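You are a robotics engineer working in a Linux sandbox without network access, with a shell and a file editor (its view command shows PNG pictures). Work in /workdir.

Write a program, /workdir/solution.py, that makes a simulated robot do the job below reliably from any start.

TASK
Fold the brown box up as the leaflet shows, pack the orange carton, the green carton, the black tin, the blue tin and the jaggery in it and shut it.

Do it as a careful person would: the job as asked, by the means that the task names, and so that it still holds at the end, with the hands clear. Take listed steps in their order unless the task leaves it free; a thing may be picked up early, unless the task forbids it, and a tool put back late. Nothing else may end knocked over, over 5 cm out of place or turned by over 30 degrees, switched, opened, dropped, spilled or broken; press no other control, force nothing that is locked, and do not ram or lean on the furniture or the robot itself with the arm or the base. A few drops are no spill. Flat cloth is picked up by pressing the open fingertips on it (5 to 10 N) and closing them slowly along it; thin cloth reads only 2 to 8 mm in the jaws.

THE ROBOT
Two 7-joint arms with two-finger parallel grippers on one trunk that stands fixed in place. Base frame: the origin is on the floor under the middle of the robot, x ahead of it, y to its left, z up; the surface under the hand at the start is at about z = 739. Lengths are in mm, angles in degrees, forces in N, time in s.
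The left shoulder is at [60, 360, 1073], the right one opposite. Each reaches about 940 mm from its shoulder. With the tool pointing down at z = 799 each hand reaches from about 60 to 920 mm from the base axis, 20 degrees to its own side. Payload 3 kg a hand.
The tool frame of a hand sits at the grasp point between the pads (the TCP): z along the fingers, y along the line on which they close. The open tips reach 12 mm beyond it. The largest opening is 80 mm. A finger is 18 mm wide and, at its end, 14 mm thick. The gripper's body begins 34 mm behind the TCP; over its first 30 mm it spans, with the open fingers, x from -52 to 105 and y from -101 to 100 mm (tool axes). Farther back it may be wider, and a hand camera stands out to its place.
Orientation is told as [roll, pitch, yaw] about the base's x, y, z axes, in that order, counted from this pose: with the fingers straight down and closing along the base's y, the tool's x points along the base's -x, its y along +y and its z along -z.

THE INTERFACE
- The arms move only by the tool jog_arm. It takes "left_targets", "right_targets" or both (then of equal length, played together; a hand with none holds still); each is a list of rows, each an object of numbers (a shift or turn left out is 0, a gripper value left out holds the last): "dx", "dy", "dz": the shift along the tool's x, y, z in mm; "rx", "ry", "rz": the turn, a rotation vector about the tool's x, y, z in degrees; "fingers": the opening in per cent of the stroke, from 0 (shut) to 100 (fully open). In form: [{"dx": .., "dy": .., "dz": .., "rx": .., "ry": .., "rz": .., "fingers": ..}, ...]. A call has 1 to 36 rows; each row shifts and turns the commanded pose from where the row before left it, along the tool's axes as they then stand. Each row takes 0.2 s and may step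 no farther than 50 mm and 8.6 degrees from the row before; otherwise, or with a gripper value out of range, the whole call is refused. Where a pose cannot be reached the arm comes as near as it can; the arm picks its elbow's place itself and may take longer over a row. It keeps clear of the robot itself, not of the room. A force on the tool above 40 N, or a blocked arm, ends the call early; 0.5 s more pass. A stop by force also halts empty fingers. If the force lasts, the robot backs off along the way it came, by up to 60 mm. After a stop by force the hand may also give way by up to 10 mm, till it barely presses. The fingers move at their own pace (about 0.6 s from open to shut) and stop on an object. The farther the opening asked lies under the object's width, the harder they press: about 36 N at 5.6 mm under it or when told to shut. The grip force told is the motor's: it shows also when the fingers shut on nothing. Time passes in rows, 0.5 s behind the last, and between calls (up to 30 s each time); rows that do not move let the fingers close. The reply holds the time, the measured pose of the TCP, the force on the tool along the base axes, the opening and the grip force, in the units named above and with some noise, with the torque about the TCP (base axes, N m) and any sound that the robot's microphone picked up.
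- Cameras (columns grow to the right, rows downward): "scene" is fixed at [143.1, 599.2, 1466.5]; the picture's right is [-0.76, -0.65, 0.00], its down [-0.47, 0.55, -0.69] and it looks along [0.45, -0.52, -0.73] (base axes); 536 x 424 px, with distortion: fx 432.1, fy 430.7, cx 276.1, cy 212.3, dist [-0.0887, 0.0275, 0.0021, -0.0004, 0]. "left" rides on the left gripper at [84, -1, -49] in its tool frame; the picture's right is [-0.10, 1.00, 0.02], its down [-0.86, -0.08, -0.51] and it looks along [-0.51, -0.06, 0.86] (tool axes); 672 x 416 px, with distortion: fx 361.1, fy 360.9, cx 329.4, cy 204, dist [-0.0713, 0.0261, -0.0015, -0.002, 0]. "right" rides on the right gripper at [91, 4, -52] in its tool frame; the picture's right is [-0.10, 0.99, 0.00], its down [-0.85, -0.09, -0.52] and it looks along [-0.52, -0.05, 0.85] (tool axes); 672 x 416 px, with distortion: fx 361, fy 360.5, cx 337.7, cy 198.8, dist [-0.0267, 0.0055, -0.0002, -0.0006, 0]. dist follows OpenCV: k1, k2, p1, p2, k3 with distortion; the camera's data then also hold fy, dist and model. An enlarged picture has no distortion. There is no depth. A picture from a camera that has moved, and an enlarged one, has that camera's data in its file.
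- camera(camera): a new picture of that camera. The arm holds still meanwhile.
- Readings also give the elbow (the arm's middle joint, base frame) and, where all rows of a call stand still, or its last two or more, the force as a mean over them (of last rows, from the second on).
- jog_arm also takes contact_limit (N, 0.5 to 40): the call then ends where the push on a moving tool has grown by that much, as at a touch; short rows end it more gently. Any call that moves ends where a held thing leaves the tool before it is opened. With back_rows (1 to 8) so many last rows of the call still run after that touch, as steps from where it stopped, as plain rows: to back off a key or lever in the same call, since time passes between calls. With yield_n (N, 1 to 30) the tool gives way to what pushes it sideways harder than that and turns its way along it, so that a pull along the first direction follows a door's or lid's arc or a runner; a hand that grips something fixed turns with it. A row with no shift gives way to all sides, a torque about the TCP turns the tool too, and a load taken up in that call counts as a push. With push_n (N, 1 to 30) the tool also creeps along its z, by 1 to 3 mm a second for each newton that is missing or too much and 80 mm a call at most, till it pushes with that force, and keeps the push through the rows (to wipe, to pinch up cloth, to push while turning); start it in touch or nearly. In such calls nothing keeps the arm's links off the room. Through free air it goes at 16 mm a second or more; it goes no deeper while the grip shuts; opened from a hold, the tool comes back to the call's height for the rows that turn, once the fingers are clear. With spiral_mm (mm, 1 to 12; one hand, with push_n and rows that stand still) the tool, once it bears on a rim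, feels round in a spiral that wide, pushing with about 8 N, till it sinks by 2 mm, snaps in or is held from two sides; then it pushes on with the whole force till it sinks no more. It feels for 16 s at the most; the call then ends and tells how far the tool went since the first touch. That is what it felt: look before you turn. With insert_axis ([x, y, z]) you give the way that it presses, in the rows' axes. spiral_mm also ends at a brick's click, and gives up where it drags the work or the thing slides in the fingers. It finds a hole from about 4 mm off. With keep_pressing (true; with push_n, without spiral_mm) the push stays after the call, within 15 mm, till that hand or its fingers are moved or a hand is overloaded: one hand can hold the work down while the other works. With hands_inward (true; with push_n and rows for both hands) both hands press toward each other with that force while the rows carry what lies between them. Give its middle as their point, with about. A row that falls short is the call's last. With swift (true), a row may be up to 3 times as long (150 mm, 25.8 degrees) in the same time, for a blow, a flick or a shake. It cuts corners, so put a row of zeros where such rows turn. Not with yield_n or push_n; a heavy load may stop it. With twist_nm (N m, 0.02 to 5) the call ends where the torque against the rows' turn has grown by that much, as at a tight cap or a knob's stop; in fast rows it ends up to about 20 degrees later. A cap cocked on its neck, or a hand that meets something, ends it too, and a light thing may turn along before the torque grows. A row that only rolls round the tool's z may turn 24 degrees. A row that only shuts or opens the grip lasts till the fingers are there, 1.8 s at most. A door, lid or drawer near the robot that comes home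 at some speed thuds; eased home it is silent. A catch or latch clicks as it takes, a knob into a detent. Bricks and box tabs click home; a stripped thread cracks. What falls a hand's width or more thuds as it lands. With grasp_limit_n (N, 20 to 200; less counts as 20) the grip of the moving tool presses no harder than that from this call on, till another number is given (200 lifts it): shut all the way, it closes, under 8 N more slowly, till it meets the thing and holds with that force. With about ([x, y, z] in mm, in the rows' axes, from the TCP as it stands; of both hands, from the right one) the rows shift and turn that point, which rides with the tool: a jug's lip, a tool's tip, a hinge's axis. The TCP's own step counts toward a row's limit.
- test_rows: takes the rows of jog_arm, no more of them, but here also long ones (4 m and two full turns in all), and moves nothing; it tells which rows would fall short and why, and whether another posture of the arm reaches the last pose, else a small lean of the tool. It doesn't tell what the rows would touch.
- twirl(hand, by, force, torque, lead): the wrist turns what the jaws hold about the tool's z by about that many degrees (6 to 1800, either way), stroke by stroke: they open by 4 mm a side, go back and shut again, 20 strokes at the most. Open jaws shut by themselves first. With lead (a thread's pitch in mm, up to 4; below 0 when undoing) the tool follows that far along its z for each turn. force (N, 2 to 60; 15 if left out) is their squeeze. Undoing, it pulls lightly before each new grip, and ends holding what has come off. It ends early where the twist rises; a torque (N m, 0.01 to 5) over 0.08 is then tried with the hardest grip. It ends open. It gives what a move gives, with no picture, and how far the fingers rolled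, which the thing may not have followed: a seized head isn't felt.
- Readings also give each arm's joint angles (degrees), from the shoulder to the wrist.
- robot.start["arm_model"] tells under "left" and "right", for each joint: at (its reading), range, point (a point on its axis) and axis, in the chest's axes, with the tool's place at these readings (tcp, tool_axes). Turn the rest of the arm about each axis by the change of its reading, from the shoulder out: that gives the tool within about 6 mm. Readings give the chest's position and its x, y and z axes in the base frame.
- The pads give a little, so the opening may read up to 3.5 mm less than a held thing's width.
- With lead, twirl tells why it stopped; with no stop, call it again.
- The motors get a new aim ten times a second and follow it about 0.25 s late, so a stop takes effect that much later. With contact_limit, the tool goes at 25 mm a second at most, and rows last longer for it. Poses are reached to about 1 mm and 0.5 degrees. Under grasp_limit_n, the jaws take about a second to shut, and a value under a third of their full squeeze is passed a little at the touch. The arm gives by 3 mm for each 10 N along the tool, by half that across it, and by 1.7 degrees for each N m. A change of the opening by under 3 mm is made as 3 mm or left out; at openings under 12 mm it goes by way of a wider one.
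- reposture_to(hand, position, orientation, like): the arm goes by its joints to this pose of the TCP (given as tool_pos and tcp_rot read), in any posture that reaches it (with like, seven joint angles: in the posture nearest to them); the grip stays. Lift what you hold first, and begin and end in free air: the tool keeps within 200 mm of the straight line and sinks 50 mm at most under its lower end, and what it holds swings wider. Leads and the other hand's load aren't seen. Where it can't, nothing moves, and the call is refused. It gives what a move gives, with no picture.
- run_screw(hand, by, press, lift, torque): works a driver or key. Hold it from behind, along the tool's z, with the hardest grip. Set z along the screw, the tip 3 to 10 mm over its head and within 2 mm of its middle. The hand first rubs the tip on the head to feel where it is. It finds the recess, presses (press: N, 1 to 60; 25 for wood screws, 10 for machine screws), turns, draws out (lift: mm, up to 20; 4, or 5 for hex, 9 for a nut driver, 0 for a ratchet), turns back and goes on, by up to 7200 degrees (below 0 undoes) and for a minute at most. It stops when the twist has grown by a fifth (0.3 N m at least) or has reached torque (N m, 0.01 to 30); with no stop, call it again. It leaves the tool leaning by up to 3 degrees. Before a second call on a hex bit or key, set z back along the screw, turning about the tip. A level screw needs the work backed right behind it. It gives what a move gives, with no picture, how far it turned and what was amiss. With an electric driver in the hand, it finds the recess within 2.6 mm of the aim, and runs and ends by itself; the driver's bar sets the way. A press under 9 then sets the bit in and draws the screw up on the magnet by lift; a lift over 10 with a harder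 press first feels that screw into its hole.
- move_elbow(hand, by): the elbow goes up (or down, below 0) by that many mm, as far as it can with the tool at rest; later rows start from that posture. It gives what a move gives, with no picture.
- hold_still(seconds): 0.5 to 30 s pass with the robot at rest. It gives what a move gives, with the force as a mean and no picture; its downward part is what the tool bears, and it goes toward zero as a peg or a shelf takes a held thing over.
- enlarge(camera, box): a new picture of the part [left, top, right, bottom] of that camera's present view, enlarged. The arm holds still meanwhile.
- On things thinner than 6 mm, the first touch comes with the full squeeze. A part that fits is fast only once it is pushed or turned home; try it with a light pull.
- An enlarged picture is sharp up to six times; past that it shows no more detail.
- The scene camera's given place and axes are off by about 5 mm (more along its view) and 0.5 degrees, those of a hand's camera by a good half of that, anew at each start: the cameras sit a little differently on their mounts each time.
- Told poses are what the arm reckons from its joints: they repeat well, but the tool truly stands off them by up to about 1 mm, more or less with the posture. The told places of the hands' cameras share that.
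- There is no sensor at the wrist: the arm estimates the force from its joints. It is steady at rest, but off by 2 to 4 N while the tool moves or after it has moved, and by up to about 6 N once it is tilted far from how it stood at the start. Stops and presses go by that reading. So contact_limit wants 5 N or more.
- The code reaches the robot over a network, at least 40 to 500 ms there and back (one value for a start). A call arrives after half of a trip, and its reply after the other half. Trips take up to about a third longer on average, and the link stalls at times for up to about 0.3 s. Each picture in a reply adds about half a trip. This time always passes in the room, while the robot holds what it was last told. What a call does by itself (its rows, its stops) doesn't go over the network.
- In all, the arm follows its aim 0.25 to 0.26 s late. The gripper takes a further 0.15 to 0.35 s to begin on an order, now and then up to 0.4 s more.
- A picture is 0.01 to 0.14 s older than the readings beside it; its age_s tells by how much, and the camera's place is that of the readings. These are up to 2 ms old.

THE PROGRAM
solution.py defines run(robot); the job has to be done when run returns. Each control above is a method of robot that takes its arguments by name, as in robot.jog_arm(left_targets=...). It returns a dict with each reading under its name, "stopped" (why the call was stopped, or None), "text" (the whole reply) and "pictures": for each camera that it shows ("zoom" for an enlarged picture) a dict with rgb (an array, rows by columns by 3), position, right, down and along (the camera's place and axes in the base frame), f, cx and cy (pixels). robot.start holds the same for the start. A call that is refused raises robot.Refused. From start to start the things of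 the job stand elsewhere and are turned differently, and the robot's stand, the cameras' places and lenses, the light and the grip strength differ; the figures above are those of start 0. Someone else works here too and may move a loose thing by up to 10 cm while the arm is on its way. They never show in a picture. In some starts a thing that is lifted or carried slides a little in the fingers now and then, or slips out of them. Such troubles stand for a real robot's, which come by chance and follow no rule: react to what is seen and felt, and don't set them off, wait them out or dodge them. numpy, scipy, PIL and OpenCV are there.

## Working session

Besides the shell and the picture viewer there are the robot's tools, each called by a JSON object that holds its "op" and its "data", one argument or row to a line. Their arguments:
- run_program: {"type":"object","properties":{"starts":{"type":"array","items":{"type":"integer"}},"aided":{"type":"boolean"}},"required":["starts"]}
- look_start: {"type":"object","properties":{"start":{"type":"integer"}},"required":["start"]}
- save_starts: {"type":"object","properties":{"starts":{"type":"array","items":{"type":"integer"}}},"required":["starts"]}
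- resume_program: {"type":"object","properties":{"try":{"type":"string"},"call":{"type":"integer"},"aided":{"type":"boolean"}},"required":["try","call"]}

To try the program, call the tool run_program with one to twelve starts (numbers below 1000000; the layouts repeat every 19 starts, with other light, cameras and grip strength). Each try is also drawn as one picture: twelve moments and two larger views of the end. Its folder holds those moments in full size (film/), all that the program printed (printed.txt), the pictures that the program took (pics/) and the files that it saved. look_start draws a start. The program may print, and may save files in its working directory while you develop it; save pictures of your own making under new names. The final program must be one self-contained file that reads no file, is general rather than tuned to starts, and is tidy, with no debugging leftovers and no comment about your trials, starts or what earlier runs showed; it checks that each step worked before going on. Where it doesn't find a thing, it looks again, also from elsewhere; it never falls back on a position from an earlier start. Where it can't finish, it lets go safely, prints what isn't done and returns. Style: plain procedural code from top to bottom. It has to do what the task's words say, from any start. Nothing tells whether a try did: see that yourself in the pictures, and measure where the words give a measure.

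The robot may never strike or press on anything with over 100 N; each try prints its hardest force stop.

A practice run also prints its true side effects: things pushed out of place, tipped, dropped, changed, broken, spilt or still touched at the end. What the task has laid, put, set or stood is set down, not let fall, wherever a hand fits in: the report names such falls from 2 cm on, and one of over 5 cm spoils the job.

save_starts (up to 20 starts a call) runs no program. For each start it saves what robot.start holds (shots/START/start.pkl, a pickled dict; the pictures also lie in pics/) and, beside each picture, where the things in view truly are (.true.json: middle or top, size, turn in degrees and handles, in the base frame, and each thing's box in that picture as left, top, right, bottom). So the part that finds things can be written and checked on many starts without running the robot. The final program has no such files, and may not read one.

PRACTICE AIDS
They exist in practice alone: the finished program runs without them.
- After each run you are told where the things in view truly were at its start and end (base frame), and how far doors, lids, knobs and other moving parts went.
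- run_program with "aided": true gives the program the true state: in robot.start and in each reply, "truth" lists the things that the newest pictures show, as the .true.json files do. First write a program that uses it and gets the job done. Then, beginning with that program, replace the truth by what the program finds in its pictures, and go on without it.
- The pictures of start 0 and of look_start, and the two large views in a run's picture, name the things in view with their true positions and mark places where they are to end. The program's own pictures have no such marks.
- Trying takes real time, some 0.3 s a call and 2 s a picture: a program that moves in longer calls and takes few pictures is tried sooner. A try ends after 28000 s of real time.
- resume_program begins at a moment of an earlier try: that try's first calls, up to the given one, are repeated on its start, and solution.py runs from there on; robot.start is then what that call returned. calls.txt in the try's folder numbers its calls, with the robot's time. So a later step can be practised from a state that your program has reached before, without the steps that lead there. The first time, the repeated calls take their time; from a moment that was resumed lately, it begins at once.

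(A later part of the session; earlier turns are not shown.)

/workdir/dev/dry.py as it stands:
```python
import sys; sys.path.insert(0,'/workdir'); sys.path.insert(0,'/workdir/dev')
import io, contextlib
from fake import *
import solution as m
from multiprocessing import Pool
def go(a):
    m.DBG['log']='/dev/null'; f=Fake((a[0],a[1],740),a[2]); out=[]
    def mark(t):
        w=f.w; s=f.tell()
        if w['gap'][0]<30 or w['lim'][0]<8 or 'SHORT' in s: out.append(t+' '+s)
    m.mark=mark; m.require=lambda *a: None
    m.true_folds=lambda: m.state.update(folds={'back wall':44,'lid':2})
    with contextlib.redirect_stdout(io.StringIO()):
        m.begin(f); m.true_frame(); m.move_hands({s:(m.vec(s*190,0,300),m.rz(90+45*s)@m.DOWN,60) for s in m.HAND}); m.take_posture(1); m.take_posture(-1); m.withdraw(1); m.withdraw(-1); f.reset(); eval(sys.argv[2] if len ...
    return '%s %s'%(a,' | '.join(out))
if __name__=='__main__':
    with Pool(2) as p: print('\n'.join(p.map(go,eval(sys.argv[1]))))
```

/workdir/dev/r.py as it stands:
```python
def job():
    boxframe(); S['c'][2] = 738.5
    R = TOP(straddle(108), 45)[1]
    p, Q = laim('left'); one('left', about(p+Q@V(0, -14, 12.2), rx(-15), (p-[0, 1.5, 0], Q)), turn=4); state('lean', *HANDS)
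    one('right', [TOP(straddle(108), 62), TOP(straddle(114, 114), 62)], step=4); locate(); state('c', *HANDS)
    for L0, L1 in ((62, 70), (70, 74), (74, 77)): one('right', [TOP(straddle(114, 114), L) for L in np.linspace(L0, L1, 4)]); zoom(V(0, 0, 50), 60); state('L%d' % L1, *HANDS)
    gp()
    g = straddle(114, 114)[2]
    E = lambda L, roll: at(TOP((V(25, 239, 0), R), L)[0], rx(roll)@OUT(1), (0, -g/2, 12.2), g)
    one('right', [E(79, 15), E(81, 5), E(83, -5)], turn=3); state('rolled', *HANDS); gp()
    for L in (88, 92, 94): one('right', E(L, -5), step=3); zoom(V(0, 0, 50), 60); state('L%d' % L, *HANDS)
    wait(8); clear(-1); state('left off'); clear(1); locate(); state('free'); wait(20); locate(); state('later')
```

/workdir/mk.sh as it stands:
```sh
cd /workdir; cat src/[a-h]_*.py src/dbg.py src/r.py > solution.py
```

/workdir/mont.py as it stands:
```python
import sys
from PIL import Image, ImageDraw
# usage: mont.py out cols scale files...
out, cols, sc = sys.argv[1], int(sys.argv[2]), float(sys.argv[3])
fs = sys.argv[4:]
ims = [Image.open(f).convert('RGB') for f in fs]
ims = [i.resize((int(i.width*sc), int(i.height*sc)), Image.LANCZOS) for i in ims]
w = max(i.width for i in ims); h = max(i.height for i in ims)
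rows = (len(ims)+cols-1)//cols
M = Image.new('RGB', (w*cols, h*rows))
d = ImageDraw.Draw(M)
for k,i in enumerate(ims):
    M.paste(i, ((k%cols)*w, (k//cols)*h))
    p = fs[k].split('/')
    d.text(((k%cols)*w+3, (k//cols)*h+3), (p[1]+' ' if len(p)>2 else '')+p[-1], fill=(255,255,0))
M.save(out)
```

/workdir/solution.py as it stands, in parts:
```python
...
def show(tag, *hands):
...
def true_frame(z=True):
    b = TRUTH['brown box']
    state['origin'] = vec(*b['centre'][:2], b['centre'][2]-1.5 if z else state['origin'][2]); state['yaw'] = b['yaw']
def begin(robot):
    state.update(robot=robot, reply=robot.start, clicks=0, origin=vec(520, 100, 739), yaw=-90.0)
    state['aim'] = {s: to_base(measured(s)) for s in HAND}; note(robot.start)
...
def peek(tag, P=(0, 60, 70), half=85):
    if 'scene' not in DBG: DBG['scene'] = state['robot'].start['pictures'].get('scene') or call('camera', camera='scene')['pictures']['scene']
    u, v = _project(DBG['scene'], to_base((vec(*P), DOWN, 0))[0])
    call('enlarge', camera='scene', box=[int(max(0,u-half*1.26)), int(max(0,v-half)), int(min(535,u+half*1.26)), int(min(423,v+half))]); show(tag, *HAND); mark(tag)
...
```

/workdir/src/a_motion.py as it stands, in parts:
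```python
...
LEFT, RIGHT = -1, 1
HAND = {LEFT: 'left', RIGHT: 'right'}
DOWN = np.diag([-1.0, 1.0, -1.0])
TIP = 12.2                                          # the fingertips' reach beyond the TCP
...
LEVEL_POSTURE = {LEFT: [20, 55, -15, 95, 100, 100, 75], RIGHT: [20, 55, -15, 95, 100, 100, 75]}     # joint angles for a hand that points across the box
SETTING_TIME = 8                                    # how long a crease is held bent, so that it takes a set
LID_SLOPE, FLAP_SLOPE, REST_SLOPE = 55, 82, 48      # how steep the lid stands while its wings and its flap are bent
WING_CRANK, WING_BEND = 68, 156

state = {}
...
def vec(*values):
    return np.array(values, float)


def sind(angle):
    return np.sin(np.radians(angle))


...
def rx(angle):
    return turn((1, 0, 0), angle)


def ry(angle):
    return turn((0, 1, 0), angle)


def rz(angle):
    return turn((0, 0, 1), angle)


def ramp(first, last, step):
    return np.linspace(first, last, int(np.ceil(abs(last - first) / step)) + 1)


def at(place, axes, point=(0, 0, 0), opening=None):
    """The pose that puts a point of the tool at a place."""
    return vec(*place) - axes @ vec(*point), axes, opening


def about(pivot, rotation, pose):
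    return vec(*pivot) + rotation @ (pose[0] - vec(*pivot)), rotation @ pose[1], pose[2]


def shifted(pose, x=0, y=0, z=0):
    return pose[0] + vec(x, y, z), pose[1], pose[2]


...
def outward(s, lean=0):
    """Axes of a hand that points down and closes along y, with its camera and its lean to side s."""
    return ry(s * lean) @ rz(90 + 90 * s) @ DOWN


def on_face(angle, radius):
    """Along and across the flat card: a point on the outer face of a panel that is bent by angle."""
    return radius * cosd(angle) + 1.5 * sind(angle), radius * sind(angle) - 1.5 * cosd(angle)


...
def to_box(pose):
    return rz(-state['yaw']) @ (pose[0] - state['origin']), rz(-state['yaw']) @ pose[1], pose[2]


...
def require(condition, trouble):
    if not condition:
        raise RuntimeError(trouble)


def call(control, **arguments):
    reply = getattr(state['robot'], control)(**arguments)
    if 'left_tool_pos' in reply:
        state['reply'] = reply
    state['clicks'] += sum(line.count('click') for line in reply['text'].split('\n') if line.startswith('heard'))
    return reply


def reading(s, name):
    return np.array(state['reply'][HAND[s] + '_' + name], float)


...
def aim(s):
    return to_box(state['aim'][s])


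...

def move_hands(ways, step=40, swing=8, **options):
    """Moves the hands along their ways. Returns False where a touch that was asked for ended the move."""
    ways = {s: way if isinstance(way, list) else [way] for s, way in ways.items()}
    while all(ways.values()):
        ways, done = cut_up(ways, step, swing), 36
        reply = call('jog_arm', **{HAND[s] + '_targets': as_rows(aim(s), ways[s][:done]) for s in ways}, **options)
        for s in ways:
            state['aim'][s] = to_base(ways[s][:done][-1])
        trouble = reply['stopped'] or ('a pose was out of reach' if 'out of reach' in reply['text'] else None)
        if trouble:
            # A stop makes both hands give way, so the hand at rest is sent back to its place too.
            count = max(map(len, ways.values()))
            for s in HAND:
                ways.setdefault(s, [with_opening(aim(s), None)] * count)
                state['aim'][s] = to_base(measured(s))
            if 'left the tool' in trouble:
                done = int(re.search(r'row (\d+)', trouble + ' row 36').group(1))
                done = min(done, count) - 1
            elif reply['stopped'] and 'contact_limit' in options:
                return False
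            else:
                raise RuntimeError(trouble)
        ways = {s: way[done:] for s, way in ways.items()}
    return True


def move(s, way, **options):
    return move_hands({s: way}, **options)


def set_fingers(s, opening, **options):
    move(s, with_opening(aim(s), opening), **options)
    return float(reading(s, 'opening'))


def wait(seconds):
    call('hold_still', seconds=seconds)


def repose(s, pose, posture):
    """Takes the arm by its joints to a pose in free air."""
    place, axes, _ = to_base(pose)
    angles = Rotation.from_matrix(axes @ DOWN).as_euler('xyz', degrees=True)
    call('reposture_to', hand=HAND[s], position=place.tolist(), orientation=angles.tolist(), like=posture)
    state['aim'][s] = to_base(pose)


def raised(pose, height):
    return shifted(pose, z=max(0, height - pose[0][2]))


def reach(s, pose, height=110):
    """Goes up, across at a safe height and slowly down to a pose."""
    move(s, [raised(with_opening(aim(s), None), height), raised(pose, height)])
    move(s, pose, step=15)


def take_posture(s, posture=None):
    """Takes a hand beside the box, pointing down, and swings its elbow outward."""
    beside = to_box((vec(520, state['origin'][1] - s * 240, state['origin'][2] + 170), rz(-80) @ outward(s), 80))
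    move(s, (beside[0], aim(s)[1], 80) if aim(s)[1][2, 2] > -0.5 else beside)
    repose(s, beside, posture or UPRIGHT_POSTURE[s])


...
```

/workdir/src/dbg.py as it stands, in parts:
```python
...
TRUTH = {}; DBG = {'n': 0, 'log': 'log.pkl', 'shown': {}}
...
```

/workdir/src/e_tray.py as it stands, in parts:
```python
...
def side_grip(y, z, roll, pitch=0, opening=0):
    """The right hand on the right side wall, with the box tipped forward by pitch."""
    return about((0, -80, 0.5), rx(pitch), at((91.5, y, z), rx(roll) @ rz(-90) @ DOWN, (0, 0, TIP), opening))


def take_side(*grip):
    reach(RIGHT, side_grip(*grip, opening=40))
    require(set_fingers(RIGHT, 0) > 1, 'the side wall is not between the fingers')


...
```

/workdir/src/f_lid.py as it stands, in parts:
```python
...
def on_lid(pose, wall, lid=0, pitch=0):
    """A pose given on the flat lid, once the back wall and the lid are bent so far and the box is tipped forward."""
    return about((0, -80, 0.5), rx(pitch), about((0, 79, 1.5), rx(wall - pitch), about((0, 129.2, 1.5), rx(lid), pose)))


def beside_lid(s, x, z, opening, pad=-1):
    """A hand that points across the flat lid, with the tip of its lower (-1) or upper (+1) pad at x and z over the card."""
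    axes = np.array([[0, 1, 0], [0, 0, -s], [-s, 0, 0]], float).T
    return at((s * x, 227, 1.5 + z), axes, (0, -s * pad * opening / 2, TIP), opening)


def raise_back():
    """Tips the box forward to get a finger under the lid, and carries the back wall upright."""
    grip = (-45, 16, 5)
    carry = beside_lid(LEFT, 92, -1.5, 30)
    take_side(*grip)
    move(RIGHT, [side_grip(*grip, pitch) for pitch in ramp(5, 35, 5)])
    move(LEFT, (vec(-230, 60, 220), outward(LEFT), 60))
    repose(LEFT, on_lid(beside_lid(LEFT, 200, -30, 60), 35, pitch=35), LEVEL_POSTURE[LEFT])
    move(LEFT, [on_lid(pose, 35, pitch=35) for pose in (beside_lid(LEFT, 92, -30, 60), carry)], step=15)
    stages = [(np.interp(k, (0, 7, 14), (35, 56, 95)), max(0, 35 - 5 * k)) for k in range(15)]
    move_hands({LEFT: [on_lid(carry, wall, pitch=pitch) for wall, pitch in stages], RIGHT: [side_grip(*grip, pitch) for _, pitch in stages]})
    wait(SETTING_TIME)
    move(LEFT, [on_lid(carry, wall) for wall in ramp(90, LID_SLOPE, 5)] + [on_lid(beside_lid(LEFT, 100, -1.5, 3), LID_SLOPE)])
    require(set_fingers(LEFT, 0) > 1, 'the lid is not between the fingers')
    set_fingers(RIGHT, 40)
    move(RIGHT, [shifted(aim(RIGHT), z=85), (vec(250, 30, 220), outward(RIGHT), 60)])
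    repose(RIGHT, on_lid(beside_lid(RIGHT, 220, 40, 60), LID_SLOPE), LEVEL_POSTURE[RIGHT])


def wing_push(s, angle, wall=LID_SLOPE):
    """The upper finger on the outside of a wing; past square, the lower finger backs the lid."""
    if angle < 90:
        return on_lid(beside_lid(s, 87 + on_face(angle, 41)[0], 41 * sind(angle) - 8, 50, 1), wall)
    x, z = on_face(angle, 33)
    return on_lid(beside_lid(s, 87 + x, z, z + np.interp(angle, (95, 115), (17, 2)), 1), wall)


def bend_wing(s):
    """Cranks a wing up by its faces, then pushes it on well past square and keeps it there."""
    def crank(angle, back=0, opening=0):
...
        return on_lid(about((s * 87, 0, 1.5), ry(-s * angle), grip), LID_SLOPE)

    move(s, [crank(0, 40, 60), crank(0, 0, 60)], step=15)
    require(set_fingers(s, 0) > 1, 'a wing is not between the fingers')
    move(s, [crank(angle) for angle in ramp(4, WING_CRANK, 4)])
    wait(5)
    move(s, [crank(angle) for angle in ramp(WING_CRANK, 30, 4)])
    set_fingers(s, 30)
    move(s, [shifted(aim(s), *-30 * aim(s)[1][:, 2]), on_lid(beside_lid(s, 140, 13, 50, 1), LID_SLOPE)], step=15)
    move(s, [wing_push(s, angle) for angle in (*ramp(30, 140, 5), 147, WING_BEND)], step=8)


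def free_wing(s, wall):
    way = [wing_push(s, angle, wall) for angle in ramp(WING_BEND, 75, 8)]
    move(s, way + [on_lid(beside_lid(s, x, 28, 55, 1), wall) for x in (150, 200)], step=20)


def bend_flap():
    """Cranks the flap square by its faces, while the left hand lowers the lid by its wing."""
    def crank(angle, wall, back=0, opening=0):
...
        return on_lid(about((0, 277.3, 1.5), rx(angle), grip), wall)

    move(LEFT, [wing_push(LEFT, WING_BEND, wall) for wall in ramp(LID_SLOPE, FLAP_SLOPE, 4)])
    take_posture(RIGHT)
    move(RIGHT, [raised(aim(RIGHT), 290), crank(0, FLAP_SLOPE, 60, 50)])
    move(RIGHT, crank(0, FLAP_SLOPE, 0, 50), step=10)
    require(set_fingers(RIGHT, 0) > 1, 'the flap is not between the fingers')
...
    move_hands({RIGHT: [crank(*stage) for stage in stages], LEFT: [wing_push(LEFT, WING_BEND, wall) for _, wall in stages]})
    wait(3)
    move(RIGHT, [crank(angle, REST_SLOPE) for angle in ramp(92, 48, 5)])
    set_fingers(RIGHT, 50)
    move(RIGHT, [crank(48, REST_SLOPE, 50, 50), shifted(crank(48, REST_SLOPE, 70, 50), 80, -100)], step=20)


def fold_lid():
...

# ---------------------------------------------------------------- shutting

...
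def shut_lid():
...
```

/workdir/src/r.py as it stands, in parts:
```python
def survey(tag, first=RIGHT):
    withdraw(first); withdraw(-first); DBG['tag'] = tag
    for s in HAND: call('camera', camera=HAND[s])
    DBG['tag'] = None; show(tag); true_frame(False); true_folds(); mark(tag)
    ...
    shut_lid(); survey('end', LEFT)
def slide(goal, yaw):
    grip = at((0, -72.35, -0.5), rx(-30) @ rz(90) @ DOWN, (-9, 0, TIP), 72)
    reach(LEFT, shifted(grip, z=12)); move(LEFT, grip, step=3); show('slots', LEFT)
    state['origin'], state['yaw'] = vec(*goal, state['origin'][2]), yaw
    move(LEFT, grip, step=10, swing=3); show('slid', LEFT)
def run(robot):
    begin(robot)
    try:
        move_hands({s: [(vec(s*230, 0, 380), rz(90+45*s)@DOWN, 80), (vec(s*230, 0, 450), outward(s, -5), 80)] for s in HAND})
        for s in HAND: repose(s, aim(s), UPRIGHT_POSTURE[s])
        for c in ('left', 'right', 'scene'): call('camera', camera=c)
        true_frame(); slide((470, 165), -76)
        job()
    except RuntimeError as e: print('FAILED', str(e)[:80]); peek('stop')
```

```bash
cd /workdir; python - <<'E'
s=open('src/f_lid.py').read()
s=s.replace('''def bend_wing(s):''','''def clasp(s, wall):
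    """The lid and its doubled wing between the fingers, with the palm at the crease."""
    return on_lid(beside_lid(s, 45.5, -1.5, 15), wall)


def bend_wing(s):''')
s=s.replace("[wing_push(s, angle) for angle in (*ramp(30, 140, 5), 147, WING_BEND)], step=8)","[wing_push(s, angle) for angle in ramp(30, 145, 5)] + [clasp(s, LID_SLOPE)], step=8)")
s=s.replace("ramp(WING_BEND, 75, 8)","ramp(145, 75, 8)").replace("wing_push(LEFT, WING_BEND, wall)","clasp(LEFT, wall)").replace("WING_CRANK","68")
open('src/f_lid.py','w').write(s)
s=open('src/a_motion.py').read()
s=s.replace("WING_CRANK, WING_BEND = 68, 156\n","")
open('src/a_motion.py','w').write(s)
s=open('src/r.py').read()
open('dev/r_full.py','w').write(s)
s=s[:s.index('def job')]+'''def run(robot):
    begin(robot); state['origin'][2]=738.5
    try:
        for s in HAND: call('camera', camera=HAND[s])
        true_frame(False)
        fold_lid(); survey('lid')
        shut_lid(); survey('end', LEFT)
    except RuntimeError as e: print('FAILED', str(e)[:80]); peek('stop')
'''
open('src/r.py','w').write(s)
E
sh mk.sh
cat > dev/logs.py <<'E'
import pickle,glob,numpy as np,sys
sys.path.insert(0,'/workdir')
import solution as m
def load(n,start='*'):
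    f=glob.glob('/workdir/runs/%03d_start%s/log.pkl'%(n,start))[0]; out=[]
    with open(f,'rb') as h:
        while True:
            try: out.append(pickle.load(h))
            except EOFError: return out
def tell(L,ks):
    for k in ks:
        r=L[k]
        if 'left_tool_pos' not in r: continue
        m.state.update(reply=r,origin=r['frame'][0],yaw=r['frame'][1]); m.DBG['n']=k; m.show('',*m.HAND)
if __name__=='__main__': tell(load(int(sys.argv[1]),sys.argv[2]),eval(sys.argv[3]))
E
python dev/logs.py 60 16 "range(212,221)"
```

```text
212 : l(-140.8,50.3,280.0)F(-1,-1,-0)g79.8 r(90.6,-67.2,42.2)F(0,2,-1)g2.7
213 : l(-229.6,60.2,219.8)F(3,0,-0)g59.7 r(90.9,-67.7,42.2)F(1,1,-0)g2.7
214 : l(-211.6,171.3,177.5)F(-3,1,0)g59.7 r(90.9,-67.7,42.2)F(0,-0,0)g2.7
215 : l(-103.6,163.0,188.2)F(-1,1,2)g29.6 r(90.9,-67.7,42.2)F(0,-0,0)g2.7
216 : l(-103.9,52.7,148.3)F(-2,0,-1)g29.6 r(91.3,-46.3,28.7)F(1,-3,0)g3.0
217 : l(-103.8,52.9,148.2)F(-2,0,-1)g29.6 r(91.3,-46.3,28.7)F(0,-2,-0)g3.0
218 : l(-111.3,164.3,122.6)F(-1,1,0)g3.4 r(91.5,-46.2,28.6)F(0,-2,-1)g2.7
219 : l(-111.4,164.3,122.6)F(-1,1,0)g2.7 r(91.4,-46.2,28.6)F(1,-2,-1)g2.7
220 : l(-111.3,164.3,122.6)F(-1,1,1)g2.7 r(91.4,-46.2,28.6)F(0,-1,-1)g39.9
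```

{"op": "resume_program", "data": {
  "try": "060_start16",
  "call": 208,
  "aided": true
}}

```text
start 16: the program ran to its end; ended at 658 s after 104 calls; force stops 0; side effects: remedy box hangs over the edge; picture: runs/061_start16/film.png
truly, at the start (base frame, mm): brown box middle [518.0, 111.0, 740.0], turned -86.0 degrees; orange carton middle [744.0, -231.0, 756.0], turned 180.0 degrees; brown box inside top [520.0, 111.0, 742.0], turned -86.0 degrees; green carton middle [721.0, -153.0, 756.0], turned 133.0 degrees; black tin middle [598.0, -153.0, 756.0], turned 74.0 degrees; blue tin middle [646.0, -273.0, 756.0], turned 70.0 degrees; jaggery middle [525.0, -240.0, 757.0], turned -138.0 degrees; yellow towel middle [407.0, -579.0, 759.0], its own corners [[430.0, -688.0, 739.0], [479.0, -633.0, 753.0], [352.0, -453.0, 739.0], [437.0, -653.0, 782.0]], 18% lying open; remedy board middle [633.0, -220.0, 742.0], turned -79.0 degrees; brown box front wall middle [414.0, 103.0, 740.0], turned to -0.0 degrees (shut 90.0, open 0.0); brown box back wall middle [622.0, 118.0, 740.0], turned to -0.0 degrees (shut 90.0, open 0.0); brown box right side middle [527.0, -5.0, 740.0], turned to 0.0 degrees (shut 90.0, open 0.0); brown box left side middle [510.0, 227.0, 740.0], turned to 0.0 degrees (shut 90.0, open 0.0); brown box wall top middle [386.0, 101.0, 740.0], turned to -0.0 degrees (shut 90.0, open 0.0); brown box right front ear middle [422.0, -13.0, 740.0], turned to -0.0 degrees (shut 90.0, open 0.0); brown box left front ear middle [405.0, 220.0, 740.0], turned to -0.0 degrees (shut 90.0, open 0.0)
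truly, at the end (base frame, mm): brown box middle [322.0, -37.0, 740.0], turned -30.0 degrees; orange carton middle [744.0, -231.0, 756.0], turned 180.0 degrees; brown box inside top [323.0, -35.0, 742.0], turned -30.0 degrees; green carton middle [721.0, -153.0, 756.0], turned 133.0 degrees; black tin middle [598.0, -153.0, 756.0], turned 74.0 degrees; blue tin middle [646.0, -273.0, 756.0], turned 70.0 degrees; jaggery middle [525.0, -240.0, 757.0], turned -138.0 degrees; brown box lid flap middle [450.0, 182.0, 862.0], turned to 48.2 degrees (shut 90.0, open 0.0); brown box right lid wing middle [489.0, 72.0, 822.0], turned to 81.6 degrees (shut 90.0, open 0.0); brown box lid middle [415.0, 123.0, 804.0], turned to -1.4 degrees (shut 90.0, open 0.0); brown box left lid wing middle [336.0, 162.0, 822.0], turned to 85.3 degrees (shut 90.0, open 0.0); brown box right back ear middle [414.0, -5.0, 765.0], turned to 94.0 degrees (shut 90.0, open 0.0); brown box right side middle [400.0, -83.0, 765.0], turned to 90.5 degrees (shut 90.0, open 0.0); brown box back wall middle [372.0, 50.0, 753.0], turned to 31.9 degrees (shut 90.0, open 0.0); remedy board middle [633.0, -220.0, 742.0], turned -79.0 degrees; brown box left back ear middle [304.0, 59.0, 765.0], turned to 93.8 degrees (shut 90.0, open 0.0)
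truly, parts that move: brown box front wall turns from 90 (shut) to 0 (open) degrees: -0 at the start, -0.1 to 90.8 on the way, 89.5 at the end; brown box back wall turns from 90 (shut) to 0 (open) degrees: -0 at the start, -2.3 to 74.2 on the way, 31.9 at the end; brown box right side turns from 90 (shut) to 0 (open) degrees: 0 at the start, 0 to 152.1 on the way, 90.5 at the end; brown box left side turns from 90 (shut) to 0 (open) degrees: 0 at the start, 0 to 155.2 on the way, 90.6 at the end; brown box wall top turns from 90 (shut) to 0 (open) degrees: -0 at the start, -0.1 to 98.2 on the way, 81 at the end; brown box right front ear turns from 90 (shut) to 0 (open) degrees: -0 at the start, -49.6 to 153.6 on the way, 89.6 at the end; brown box left front ear turns from 90 (shut) to 0 (open) degrees: -0 at the start, -60.3 to 157 on the way, 89.6 at the end; brown box inner wall turns from 90 (shut) to 0 (open) degrees: -0 at the start, -0 to 109 on the way, 98.1 at the end
18 back: l(-112.0,164.4,122.4)F(-1,-0,1)g2.7 r(232.0,107.4,163.1)F(-0,-0,1)g59.7 box(2,-0,2)y0t0 LS=91 RS=90 RBE=95 LBE=95 LFE=90 RFE=90 WT=81 IW=98 BW=53 FW=90 LID=1 RW=1
27 rw: l(-112.3,164.3,122.3)F(-2,1,-1)g2.7 r(57.5,159.6,125.4)F(4,-2,0)g12.5 box(1,-1,2)y-1t0 RBE=94 LID=2 RW=167
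37 lw: l(-58.6,159.5,125.3)F(-6,-1,1)g14.4 r(59.3,159.8,125.1)F(5,-2,1)g15.6 box(7,-0,2)y0t0 LBE=94 BW=52 LW=161 RW=163
39 rfree: l(-57.3,159.9,125.0)F(0,0,-0)g14.8 r(212.0,164.2,122.4)F(-1,-2,1)g55.5 box(32,2,2)y4t1 BW=51 LW=150 RW=82
51 flap: l(-57.4,174.8,114.5)F(-0,-1,0)g14.8 r(150.2,103.4,232.9)F(-1,0,-0)g50.2 box(27,1,2)y1t0 BW=47 LW=148 LID=1 FL=48
62 lid: box(24,1,2)y4t0 BW=42 LW=86 LID=0
67 over: l(-73.8,1.2,145.7)F(-2,2,0)g0.0 r(119.6,41.5,279.8)F(-0,0,1)g80.2 box(51,-131,2)y21t1 BW=62 LW=85 LID=3
71 on: l(-73.8,1.5,145.8)F(-0,-0,1)g0.0 r(9.8,-31.6,154.3)F(0,-1,2)g80.2 box(114,-187,2)y43t0 BW=36 LID=-1
74 L60: l(-241.7,12.4,154.7)F(-2,1,-0)g0.0 r(9.5,-52.3,127.4)F(0,-0,2)g80.2 box(120,-200,2)y45t1 BW=34
82 stop: l(-14.7,93.3,50.0)F(1,1,-2)g69.5 r(9.7,-40.8,121.9)F(1,0,1)g52.8 box(121,-198,2)y45t0
84 c: l(-14.5,93.3,50.0)F(0,-2,-0)g69.5 r(10.1,-37.3,113.7)F(-1,-0,1)g36.9
86 L70: l(-14.6,93.2,50.0)F(1,-0,-0)g69.5 r(9.7,-44.9,96.2)F(0,0,-0)g36.9
88 L73: l(-14.4,93.3,49.9)F(1,0,-1)g69.5 r(9.9,-46.9,89.4)F(1,1,1)g36.9 box(121,-198,2)y45t1
90 L76: l(-14.6,93.2,49.9)F(1,0,-0)g69.5 r(10.0,-48.4,82.9)F(0,0,2)g36.9 box(121,-198,6)y45t3
92 shut: l(-14.6,93.2,50.0)F(1,-0,1)g69.5 r(9.6,-47.4,67.5)F(-1,0,0)g36.9 box(119,-201,18)y44t12 BW=33
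104 end: box(121,-200,2)y45t0 BW=32
```

```bash
cd /workdir; python - <<'E'
import json,numpy as np,glob
N=['orange carton','green carton','black tin','blue tin','jaggery']
for k in range(38):
    T={}
    for f in glob.glob('shots/%d/pics/*.true.json'%k): T.update({t['name']:t for t in json.load(open(f))['things']})
    P=np.array([T[n]['centre'][:2] for n in N if n in T]); d=np.linalg.norm(P[:,None]-P,axis=2)+np.eye(len(P))*999
    print(k,len(P),'far %d'%np.linalg.norm(P-[60,-360],axis=1).max(),'near %d'%d.min(),[tuple(int(x) for x in T[n]['size']) for n in N[::2] if n in T] if k%4==0 else '',set(T[n]['tilt'] for n in N if n in T),end=' | ')
E
```

```text
0 5 far 645 near 100 [(66, 40, 19), (41, 40, 19), (53, 52, 21)] {0} | 1 5 far 720 near 60  {0} | 2 5 far 557 near 79  {0} | 3 5 far 564 near 75  {0} | 4 5 far 595 near 79 [(72, 43, 21), (42, 41, 19), (56, 54, 20)] {0} | 5 5 far 634 near 66  {0} | 6 5 far 753 near 77  {0} | 7 5 far 617 near 69  {0} | 8 5 far 656 near 71 [(75, 45, 20), (42, 41, 20), (50, 49, 20)] {0} | 9 5 far 677 near 67  {0} | 10 5 far 608 near 87  {0} | 11 5 far 517 near 70  {0} | 12 5 far 751 near 74 [(68, 41, 20), (42, 40, 20), (53, 52, 22)] {0} | 13 5 far 789 near 76  {0} | 14 5 far 755 near 73  {0} | 15 5 far 545 near 83  {0} | 16 5 far 696 near 81 [(67, 40, 20), (41, 40, 20), (55, 54, 21)] {0} | 17 5 far 626 near 63  {0} | 18 5 far 699 near 58  {0} | 19 5 far 645 near 100  {0} | 20 5 far 720 near 60 [(74, 44, 20), (44, 43, 19), (50, 49, 20)] {0} | 21 5 far 557 near 79  {0} | 22 5 far 564 near 75  {0} | 23 5 far 595 near 79  {0} | 24 5 far 634 near 66 [(68, 41, 21), (47, 46, 20), (55, 54, 20)] {0} | 25 5 far 753 near 76  {0} | 26 5 far 617 near 69  {0} | 27 5 far 657 near 72  {0} | 28 5 far 677 near 67 [(73, 44, 19), (45, 44, 20), (55, 53, 20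)] {0} | 29 5 far 608 near 86  {0} | 30 5 far 517 near 70  {0} | 31 5 far 751 near 75  {0} | 32 5 far 789 near 76 [(73, 44, 21), (45, 44, 21), (52, 50, 22)] {0} | 33 5 far 755 near 73  {0} | 34 5 far 545 near 83  {0} | 35 5 far 696 near 81  {0} | 36 5 far 627 near 62 [(69, 41, 20), (43, 42, 21), (51, 50, 22)] {0} | 37 5 far 699 near 58  {0} | 
```

```bash
cd /workdir; cat > src/g_pack.py <<'E'

# ---------------------------------------------------------------- packing

def upright(x, y, z, heading=90, opening=None):
    """A hand that points down, with the middle of its fingertips at a place."""
    return at((x, y, z), rz(heading) @ DOWN, (0, 0, TIP), opening)


def distance_to(thing, points):
    """How far points in the base frame lie outside a thing, seen from above."""
    local = np.abs((points - thing['top']) @ rz(thing['yaw']))[..., :2]
    if thing['round']:
        return np.linalg.norm(local, axis=-1) - thing['width'] / 2
    over = local - (thing['length'] / 2, thing['width'] / 2)
    return np.linalg.norm(np.maximum(over, 0), axis=-1) + np.minimum(over.max(axis=-1), 0)


def best_grasp(thing, others):
    """The grasp that leaves the most room round the fingers: its merit, its heading and its shift along the thing."""
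    half = thing['width'] / 2 + 6
    fingers = np.array([(x, k * y, 0) for x in (-9, 0, 9) for k in (-1, 1) for y in (half, half + 9, half + 17)])
    if thing['round']:
        choices = [(heading, 0) for heading in range(-80, 100, 10)]
    else:
        choices = [((thing['yaw'] + 80) % 180 - 80, shift) for shift in range(-18, 19, 3)]
    grasps = []
    for heading, shift in choices:
        points = thing['top'] + (fingers + (shift, 0, 0)) @ rz(heading).T
        room = min([8] + [distance_to(other, points).min() for other in others])
        grasps.append((room - 0.15 * abs(shift) - 0.005 * abs(heading - 10), heading, shift))
    return max(grasps)


def pick_up(thing, heading, shift):
    x, y, top = to_box((thing['top'] + rz(heading) @ vec(shift, 0, 0), DOWN, None))[0]
    grasp = upright(x, y, top - 13.5, heading - state['yaw'], thing['width'] + 12)
    reach(RIGHT, shifted(grasp, z=22))
    if not move(RIGHT, grasp, step=5, contact_limit=8):
        return False
    set_fingers(RIGHT, 0, grasp_limit_n=20)
    move(RIGHT, upright(x, y, 46, heading - state['yaw']), step=12)
    return abs(reading(RIGHT, 'opening') - thing['width']) < 8


def set_down(thing, x, y, heading):
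    """Carries a thing low to the box, over its right wall and down to its floor."""
    move(RIGHT, upright(215, y, 46, heading))
    move(RIGHT, [upright(170, y, 70, heading), upright(x, y, 70, heading)])
    move(RIGHT, upright(x, y, 35, heading), step=15)
    move(RIGHT, upright(x, y, 9.5, heading), step=5, contact_limit=8)
    show('down', RIGHT)
    set_fingers(RIGHT, thing['width'] + 8)
    move(RIGHT, upright(x, y, 35, heading), step=12)


def nudge(thing, s, x, y):
    """Pushes a thing on the box's floor toward side s with the back of the shut fingers."""
    behind = thing['width'] / 2 + 17
    set_fingers(RIGHT, 0)
    move(RIGHT, upright(x - s * (behind + 4), y, 32))
    move(RIGHT, upright(x - s * (behind + 4), y, 10), step=5, contact_limit=8)
    move(RIGHT, upright(s * (77 - thing['width'] / 2 - behind), y, 10), step=4)
    move(RIGHT, [shifted(aim(RIGHT), x=-4 * s), shifted(aim(RIGHT), x=-4 * s, z=70)], step=15)


def pack():
    for name, (s, y) in zip(THINGS, ((LEFT, 26), (RIGHT, 26), (LEFT, -37), (RIGHT, -37), (0, 0))):
        things = true_things()
        thing = things.pop(name)
        _, heading, shift = best_grasp(thing, things.values())
        require(pick_up(thing, heading, shift), 'not picked'); wait(1); print(name, state['reply']['right_ft_force'], state['reply']['right_opening'], thing['width'])
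        set_down(thing, 32 * s, y + shift, 90 if s else 0)
        if s:
            nudge(thing, s, 32 * s, y)
        move(RIGHT, upright(0, -20, 200)); wait(1); print(state['reply']['right_ft_force']); DBG['tag'] = 'packed'; call('camera', camera='right'); DBG['tag'] = None; show(name); true_frame(False)
        print([(to_box((t['top'], DOWN, 0))[0].round(), round(t['yaw'] - state['yaw'])) for t in true_things().values() if abs(to_box((t['top'], DOWN, 0))[0][0]) < 100])

E
python - <<'E'
s=open('/workdir/src/dbg.py').read()
s+='''THINGS = ('orange carton', 'green carton', 'black tin', 'blue tin', 'jaggery')
def true_things():
    return {n: dict(top=vec(*t['centre'][:2], t['foot_top_z'][1]), yaw=t['yaw'], round='carton' not in n, length=t['size'][0], width=t['size'][1]) for n, t in TRUTH.items() if n in THINGS}
'''
open('/workdir/src/dbg.py','w').write(s)
s=open('/workdir/src/f_lid.py').read()
a=s.index('def free_wing'); b=s.index('def bend_flap')
s=s[:a]+'''def free_wing(s, wall):
    """Opens the clasp and lets the wing's edge carry the upper finger outward, so that the box is not dragged."""
    def follow(angle):
        x, z = on_face(angle, 41)
        return on_lid(beside_lid(s, 82 + x, z, z + np.interp(angle, (140, 160), (6, 2)), 1), wall)

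    move(s, [follow(angle) for angle in ramp(160, 100, 6)], step=6)
    move(s, [on_lid(beside_lid(s, x, 52, 75, 1), wall) for x in (76, 130, 200)], step=20)


'''+s[b:]
open('/workdir/src/f_lid.py','w').write(s)
s=open('/workdir/src/r.py').read()
s=s.replace("        shut_lid(); survey","""        move(LEFT, (vec(-260, 50, 280), outward(LEFT), 80)); move(RIGHT, upright(380, 0, 300)); call('camera', camera='right'); pack(); survey('packed')
        shut_lid(); survey""")
open('/workdir/src/r.py','w').write(s)
E
sh mk.sh
```

```text
(no output)
```

{"op": "resume_program", "data": {
  "try": "060_start16",
  "call": 208,
  "aided": true
}}

```text
start 16: the program ran to its end; ended at 556 s after 48 calls; force stops 0; side effects: none; picture: runs/062_start16/film.png
truly, at the start (base frame, mm): brown box middle [518.0, 111.0, 740.0], turned -86.0 degrees; orange carton middle [744.0, -231.0, 756.0], turned 180.0 degrees; brown box inside top [520.0, 111.0, 742.0], turned -86.0 degrees; green carton middle [721.0, -153.0, 756.0], turned 133.0 degrees; black tin middle [598.0, -153.0, 756.0], turned 74.0 degrees; blue tin middle [646.0, -273.0, 756.0], turned 70.0 degrees; jaggery middle [525.0, -240.0, 757.0], turned -138.0 degrees; yellow towel middle [407.0, -579.0, 759.0], its own corners [[430.0, -688.0, 739.0], [479.0, -633.0, 753.0], [352.0, -453.0, 739.0], [437.0, -653.0, 782.0]], 18% lying open; remedy board middle [633.0, -220.0, 742.0], turned -79.0 degrees; brown box front wall middle [414.0, 103.0, 740.0], turned to -0.0 degrees (shut 90.0, open 0.0); brown box back wall middle [622.0, 118.0, 740.0], turned to -0.0 degrees (shut 90.0, open 0.0); brown box right side middle [527.0, -5.0, 740.0], turned to 0.0 degrees (shut 90.0, open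 0.0); brown box left side middle [510.0, 227.0, 740.0], turned to 0.0 degrees (shut 90.0, open 0.0); brown box wall top middle [386.0, 101.0, 740.0], turned to -0.0 degrees (shut 90.0, open 0.0); brown box right front ear middle [422.0, -13.0, 740.0], turned to -0.0 degrees (shut 90.0, open 0.0); brown box left front ear middle [405.0, 220.0, 740.0], turned to -0.0 degrees (shut 90.0, open 0.0)
truly, at the end (base frame, mm): brown box middle [463.0, 84.0, 740.0], turned -79.0 degrees; orange carton middle [744.0, -231.0, 756.0], turned 180.0 degrees; brown box inside top [465.0, 85.0, 742.0], turned -79.0 degrees; green carton middle [721.0, -153.0, 756.0], turned 133.0 degrees; black tin middle [598.0, -153.0, 756.0], turned 74.0 degrees; blue tin middle [646.0, -273.0, 756.0], turned 70.0 degrees; jaggery middle [525.0, -240.0, 757.0], turned -138.0 degrees; brown box left lid wing middle [607.0, 211.0, 836.0], turned to 54.8 degrees (shut 90.0, open 0.0); brown box lid flap middle [703.0, 129.0, 884.0], turned to 0.0 degrees (shut 90.0, open 0.0); brown box left back ear middle [524.0, 160.0, 765.0], turned to 94.5 degrees (shut 90.0, open 0.0); brown box lid middle [633.0, 116.0, 822.0], turned to 0.2 degrees (shut 90.0, open 0.0); brown box left side middle [447.0, 174.0, 765.0], turned to 90.6 degrees (shut 90.0, open 0.0); brown box right lid wing middle [638.0, 31.0, 838.0], turned to 97.7 degrees (shut 90.0, open 0.0); brown box back wall middle [560.0, 102.0, 757.0], turned to 41.2 degrees (shut 90.0, open 0.0); brown box right back ear middle [547.0, 36.0, 765.0], turned to 94.3 degrees (shut 90.0, open 0.0); brown box left front ear middle [377.0, 131.0, 765.0], turned to 89.6 degrees (shut 90.0, open 0.0)
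truly, parts that move: brown box front wall turns from 90 (shut) to 0 (open) degrees: -0 at the start, -0 to 89.5 on the way, 89.5 at the end; brown box back wall turns from 90 (shut) to 0 (open) degrees: -0 at the start, -2.3 to 53.6 on the way, 41.2 at the end; brown box right side turns from 90 (shut) to 0 (open) degrees: 0 at the start, 0 to 91 on the way, 90.7 at the end; brown box left side turns from 90 (shut) to 0 (open) degrees: 0 at the start, 0 to 90.6 on the way, 90.6 at the end; brown box wall top turns from 90 (shut) to 0 (open) degrees: -0 at the start, -0 to 81 on the way, 81 at the end; brown box right front ear turns from 90 (shut) to 0 (open) degrees: -0 at the start, -0 to -0 on the way, -0 at the end; brown box left front ear turns from 90 (shut) to 0 (open) degrees: -0 at the start, -0 to 89.6 on the way, 89.6 at the end; brown box right back ear turns from 90 (shut) to 0 (open) degrees: 94.7 at the start, 94.3 to 94.7 on the way, 94.3 at the end
18 back: l(-112.0,164.4,122.5)F(-2,0,0)g2.7 r(231.5,107.2,162.3)F(0,-1,1)g59.7 box(1,1,2)y0t1 LS=91 RS=91 RBE=95 LBE=95 WT=81 IW=98 BW=53 FW=90 RW=1 LID=2
27 rw: l(-112.9,164.5,122.4)F(-5,1,1)g2.7 r(57.3,158.8,126.2)F(2,-2,2)g15.6 box(0,0,2)y0t1 RBE=94 RW=162
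  36 STOP in row 23 (right hand): the held thing left the tool; the commanded
38 lw: l(-75.1,162.1,124.2)F(-33,1,3)g14.8 r(76.9,163.4,123.4)F(30,-3,1)g15.2 box(21,1,2)y-2t0 LBE=94 BW=50 RW=163 LW=95 LID=4
41 rfree: l(-56.6,159.0,125.8)F(-2,1,0)g14.8 r(210.8,151.8,130.8)F(-1,-2,2)g75.6 box(55,-11,2)y-4t0 BW=52 RW=98 LW=58 LID=1
FAILED the flap is not between the fingers
48 stop: l(-56.5,93.9,148.3)F(-3,1,1)g14.8 r(27.7,110.1,226.7)F(-0,-1,1)g0.0 box(67,-29,2)y0t0 BW=41 LW=55 LID=0 LFE=90
```

```bash
cd /workdir; python dev/logs.py 62 16 "range(19,38)" | cut -c1-100; python -c "
import sys; sys.path.insert(0,'dev'); from logs import *
print(load(62)[36]['text'][:400])"; python dev/logs.py 61 16 "range(28,37)" | cut -c1-100; python mont.py pics/m.png 3 0.8 $(ls runs/062_start16/pics/*zoom.png | sed -n 2,4p)
```

```text
19 : l(-112.1,164.5,122.5)F(-1,-0,2)g2.7 r(122.8,165.3,125.1)F(-0,0,1)g59.7
20 : l(-112.0,164.4,122.5)F(-1,-0,2)g2.7 r(122.8,165.3,125.3)F(-0,0,1)g2.7
21 : l(-113.1,164.7,122.3)F(-4,1,1)g2.7 r(101.5,139.1,143.3)F(3,0,1)g2.7
22 : l(-113.1,164.6,122.4)F(-4,1,1)g2.7 r(101.4,139.2,143.6)F(3,0,1)g2.7
23 : l(-112.8,164.2,122.4)F(-3,2,1)g2.7 r(118.0,151.0,133.8)F(3,1,1)g2.7
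24 : l(-111.9,164.1,122.5)F(-1,2,0)g2.7 r(117.5,151.1,134.0)F(0,-0,-0)g29.6
25 : l(-111.9,164.1,122.4)F(-0,-0,1)g2.7 r(151.5,174.3,115.4)F(0,-1,-0)g49.8
26 : l(-112.9,164.5,122.4)F(-5,1,1)g2.7 r(57.3,158.8,126.2)F(2,-2,2)g15.6
28 : l(-111.8,164.8,122.4)F(-0,-0,1)g60.0 r(56.7,158.8,126.0)F(-0,-1,2)g15.6
29 : l(-121.8,165.9,125.0)F(-2,1,1)g60.0 r(56.7,158.8,126.1)F(-1,-2,2)g15.6
30 : l(-121.6,165.8,125.0)F(-2,1,1)g2.7 r(56.7,158.8,126.2)F(-1,-2,2)g15.6
31 : l(-100.1,139.4,143.4)F(-2,0,1)g2.7 r(57.2,159.0,126.0)F(-1,-0,1)g15.6
32 : l(-100.1,139.3,143.1)F(-2,1,1)g2.7 r(57.1,158.9,126.0)F(-1,-1,1)g15.6
33 : l(-116.3,151.5,134.3)F(0,1,1)g2.7 r(56.2,158.7,126.4)F(-1,-1,1)g15.6
34 : l(-116.4,151.6,134.1)F(-1,2,2)g29.6 r(57.0,158.9,126.0)F(-0,-1,1)g15.6
35 : l(-151.7,174.9,115.9)F(-1,1,-0)g49.8 r(56.8,158.8,126.0)F(-1,-2,1)g15.6
36 : l(-88.4,155.0,128.8)F(-4,-0,3)g27.4 r(66.1,161.5,124.8)F(2,-1,0)g15.6
37 : l(-75.1,162.1,124.2)F(-33,1,3)g14.8 r(76.9,163.4,123.4)F(30,-3,1)g15.2
clock: 533.3
left_tool_pos: [614.3, 271.4, 867.3]
left_tcp_rot: [89.7, 54.9, -168.8]
left_ft_force: [-1.2, 3.9, 3.0]
left_torque: [0.36, -0.08, -0.14]
left_opening: 27.4
left_finger_force: 0.5
left_joint angles: [14.3, 43.3, -28.8, 118.1, 101.3, 106.0, 59.7]
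left_elbow: [331.1, 332.1, 1253.9]
right_tool_pos: [650.2, 120.9, 863.3]
right_tcp_rot: [-89.4, 55.1, -168.8]
right_ft_force: [-0.8, -2.5, 0.
28 : l(-112.2,164.5,122.4)F(-3,1,1)g60.4 r(57.0,159.5,125.3)F(2,-2,0)g15.6
29 : l(-122.4,166.0,124.0)F(-3,1,-0)g60.4 r(57.2,159.4,125.5)F(1,-2,1)g15.6
30 : l(-122.4,165.9,124.0)F(-3,1,0)g2.7 r(57.1,159.4,125.6)F(1,-3,1)g15.6
31 : l(-100.2,139.3,142.6)F(-0,-0,1)g2.3 r(57.9,160.0,125.2)F(-0,-1,1)g15.6
32 : l(-100.2,139.1,142.7)F(-1,-1,1)g2.3 r(57.8,159.9,125.3)F(0,-1,1)g15.6
33 : l(-116.5,151.3,134.4)F(-1,1,1)g2.7 r(57.0,159.7,125.8)F(-0,-2,1)g15.6
34 : l(-117.2,151.8,133.8)F(-1,-0,1)g30.4 r(57.4,159.7,125.2)F(0,-2,1)g15.6
35 : l(-152.4,174.5,116.0)F(-1,-1,1)g50.5 r(57.4,159.7,125.5)F(1,-2,0)g15.6
36 : l(-58.6,159.5,125.3)F(-6,-1,1)g14.4 r(59.3,159.8,125.1)F(5,-2,1)g15.6
```

View /workdir/pics/m.png

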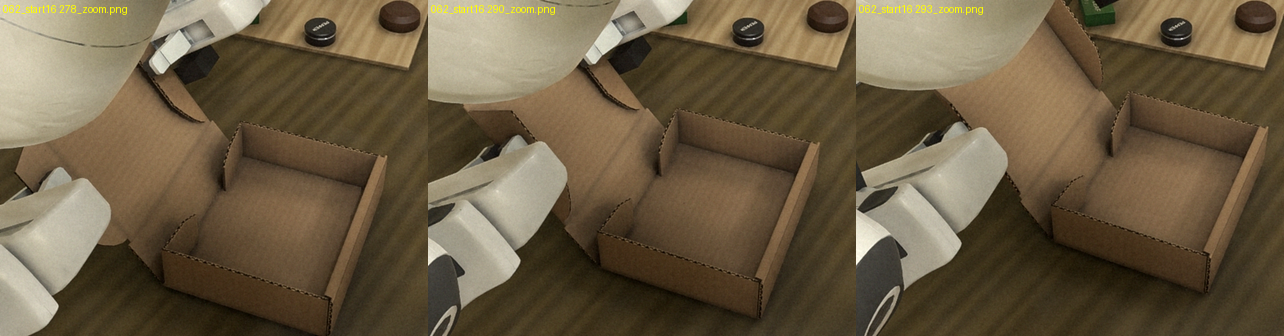

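```bash
cd /workdir; python - <<'E'
s=open('src/f_lid.py').read()
a=s.index('def raise_back'); b=s.index('# ---------------------------------------------------------------- shutting')
s=s[:a]+'''def wing_grip(s, angle, wall=LID_SLOPE, back=0, opening=0):
    """A hand that holds a wing by its faces."""
    grip = about((s * 110, 227, 0), rz(s * 12), beside_lid(s, 110 + back, -opening / 2, opening))
    return on_lid(about((s * 87, 0, 1.5), ry(-s * angle), grip), wall)


def flap_grip(angle, wall, back=0, opening=0):
    grip = at((20, 297, 1.5), rx(-90) @ outward(RIGHT, 38), (0, 0, TIP + back), opening)
    return on_lid(about((0, 277.3, 1.5), rx(angle), grip), wall)


def raise_back():
    """Tips the box forward to get a finger under the lid, and carries the back wall upright."""
    grip = (-45, 16, 5)
    carry = beside_lid(LEFT, 92, -1.5, 30)
    take_side(*grip)
    move(RIGHT, [side_grip(*grip, pitch) for pitch in ramp(5, 35, 5)])
    move(LEFT, (vec(-230, 60, 220), outward(LEFT), 60))
    repose(LEFT, on_lid(beside_lid(LEFT, 200, -30, 60), 35, pitch=35), LEVEL_POSTURE)
    move(LEFT, [on_lid(pose, 35, pitch=35) for pose in (beside_lid(LEFT, 92, -30, 60), carry)], step=15)
    stages = [(np.interp(k, (0, 7, 14), (35, 56, 95)), max(0, 35 - 5 * k)) for k in range(15)]
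    move_hands({LEFT: [on_lid(carry, wall, pitch=pitch) for wall, pitch in stages], RIGHT: [side_grip(*grip, pitch) for _, pitch in stages]})
    wait(SETTING_TIME)
    move(LEFT, [on_lid(carry, wall) for wall in ramp(90, LID_SLOPE, 5)] + [wing_grip(LEFT, 0, back=-14, opening=3), wing_grip(LEFT, 0, opening=3)])
    require(set_fingers(LEFT, 0) > 1, 'the left wing is not between the fingers')
    set_fingers(RIGHT, 40)
    move(RIGHT, [shifted(aim(RIGHT), z=85), (vec(250, 30, 220), outward(RIGHT), 60)])
    repose(RIGHT, on_lid(beside_lid(RIGHT, 220, 40, 60), LID_SLOPE), LEVEL_POSTURE)


def crease_wings():
    """Cranks both wings up by their faces, so that they stay a little raised."""
    move(RIGHT, [wing_grip(RIGHT, 0, back=back, opening=60) for back in (40, 0)], step=15)
    require(set_fingers(RIGHT, 0) > 1, 'the right wing is not between the fingers')
    move_hands({s: [wing_grip(s, angle) for angle in ramp(4, 68, 4)] for s in HAND})
    wait(5)
    move_hands({s: [wing_grip(s, angle) for angle in ramp(68, 30, 4)] for s in HAND})


def clasp(s, wall):
    """The lid and its doubled wing loosely between the fingers."""
    return on_lid(beside_lid(s, 45, -1.5, 15), wall)


def bend_wing(s, wall):
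    """Pushes a wing well past square with the upper finger, while the lower finger comes to back the lid."""
    def push(angle):
        if angle < 90:
            return on_lid(beside_lid(s, 87 + on_face(angle, 41)[0], 41 * sind(angle) - 8, 50, 1), wall)
        x, z = on_face(angle, 33)
        return on_lid(beside_lid(s, 87 + x, z, z + np.interp(angle, (100, 125), (17, 2)), 1), wall)

    set_fingers(s, 30)
    move(s, [wing_grip(s, 30, wall, 30, 30), on_lid(beside_lid(s, 140, 13, 50, 1), wall)], step=15)
    move(s, [push(angle) for angle in ramp(30, 145, 5)] + [clasp(s, wall)], step=8, rewind=14)


def free_wing(s, wall):
    """Opens the clasp and follows the wing's edge outward with the upper finger."""
    def follow(angle):
        x, z = on_face(angle, 41)
        return on_lid(beside_lid(s, 82 + x, z, z + np.interp(angle, (140, 160), (6, 2)), 1), wall)

    move(s, [follow(angle) for angle in ramp(160, 100, 6)], step=6)
    move(s, [on_lid(beside_lid(s, x, 52, 75, 1), wall) for x in (76, 130, 200)], step=20)


def fold_lid():
    """One hand holds the lid by a wing or by its flap while the other hand bends the next part."""
    raise_back(); peek('back')
    crease_wings(); peek('cw')
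    bend_wing(RIGHT, LID_SLOPE); peek('rw')
    wait(SETTING_TIME)
    free_wing(RIGHT, LID_SLOPE); peek('rfree')
    move(LEFT, [wing_grip(LEFT, 30, wall) for wall in ramp(LID_SLOPE, FLAP_SLOPE, 4)])
    take_posture(RIGHT)
    move(RIGHT, [raised(aim(RIGHT), 290), flap_grip(0, FLAP_SLOPE, 60, 50)])
    move(RIGHT, flap_grip(0, FLAP_SLOPE, 0, 50), step=10)
    require(set_fingers(RIGHT, 0) > 1, 'the flap is not between the fingers')
    bend_wing(LEFT, FLAP_SLOPE); peek('lw')
    stages = [(angle, np.interp(angle, (20, 92), (FLAP_SLOPE, REST_SLOPE))) for angle in ramp(4, 92, 4)]
    move_hands({RIGHT: [flap_grip(*stage) for stage in stages], LEFT: [clasp(LEFT, wall) for _, wall in stages]})
    wait(3); peek('fl')
    move(RIGHT, [flap_grip(angle, REST_SLOPE) for angle in ramp(92, 48, 5)])
    free_wing(LEFT, REST_SLOPE); peek('lfree')
    set_fingers(RIGHT, 50)
    move(RIGHT, [flap_grip(48, REST_SLOPE, 50, 50), shifted(flap_grip(48, REST_SLOPE, 70, 50), 80, -100)], step=20)


'''+s[b:].replace('LEVEL_POSTURE[LEFT]','LEVEL_POSTURE')
open('src/f_lid.py','w').write(s)
s=open('src/a_motion.py').read()
import re
s=re.sub(r"LEVEL_POSTURE = .*?#","LEVEL_POSTURE = [20, 55, -15, 95, 100, 100, 75]     #",s)
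s=s.replace("def move_hands(ways, step=40, swing=8, **options):","def move_hands(ways, step=40, swing=8, rewind=1, **options):")
s=s.replace("done = min(done, count) - 1","done, rewind = max(0, min(done, count) - rewind), rewind // 2")
open('src/a_motion.py','w').write(s)
s=open('src/r.py').read()
f=open('dev/r_full.py').read()
s=s.replace('def run',f[f.index('def job'):f.index('def slide')]+'def run')
open('src/r.py','w').write(s)
E
sh mk.sh; export OMP_NUM_THREADS=1;  python dev/dry.py "[(470,165,-76),(520,113,-82),(445,200,-76),(525,170,-80),(450,120,-76),(490,200,-76)]" "fold_lid()"
```

```text
(470, 165, -76) 
(520, 113, -82) 
(445, 200, -76) 
(525, 170, -80) 
(450, 120, -76) cw gap  47(8,8) lim  4l5
(490, 200, -76) 
```

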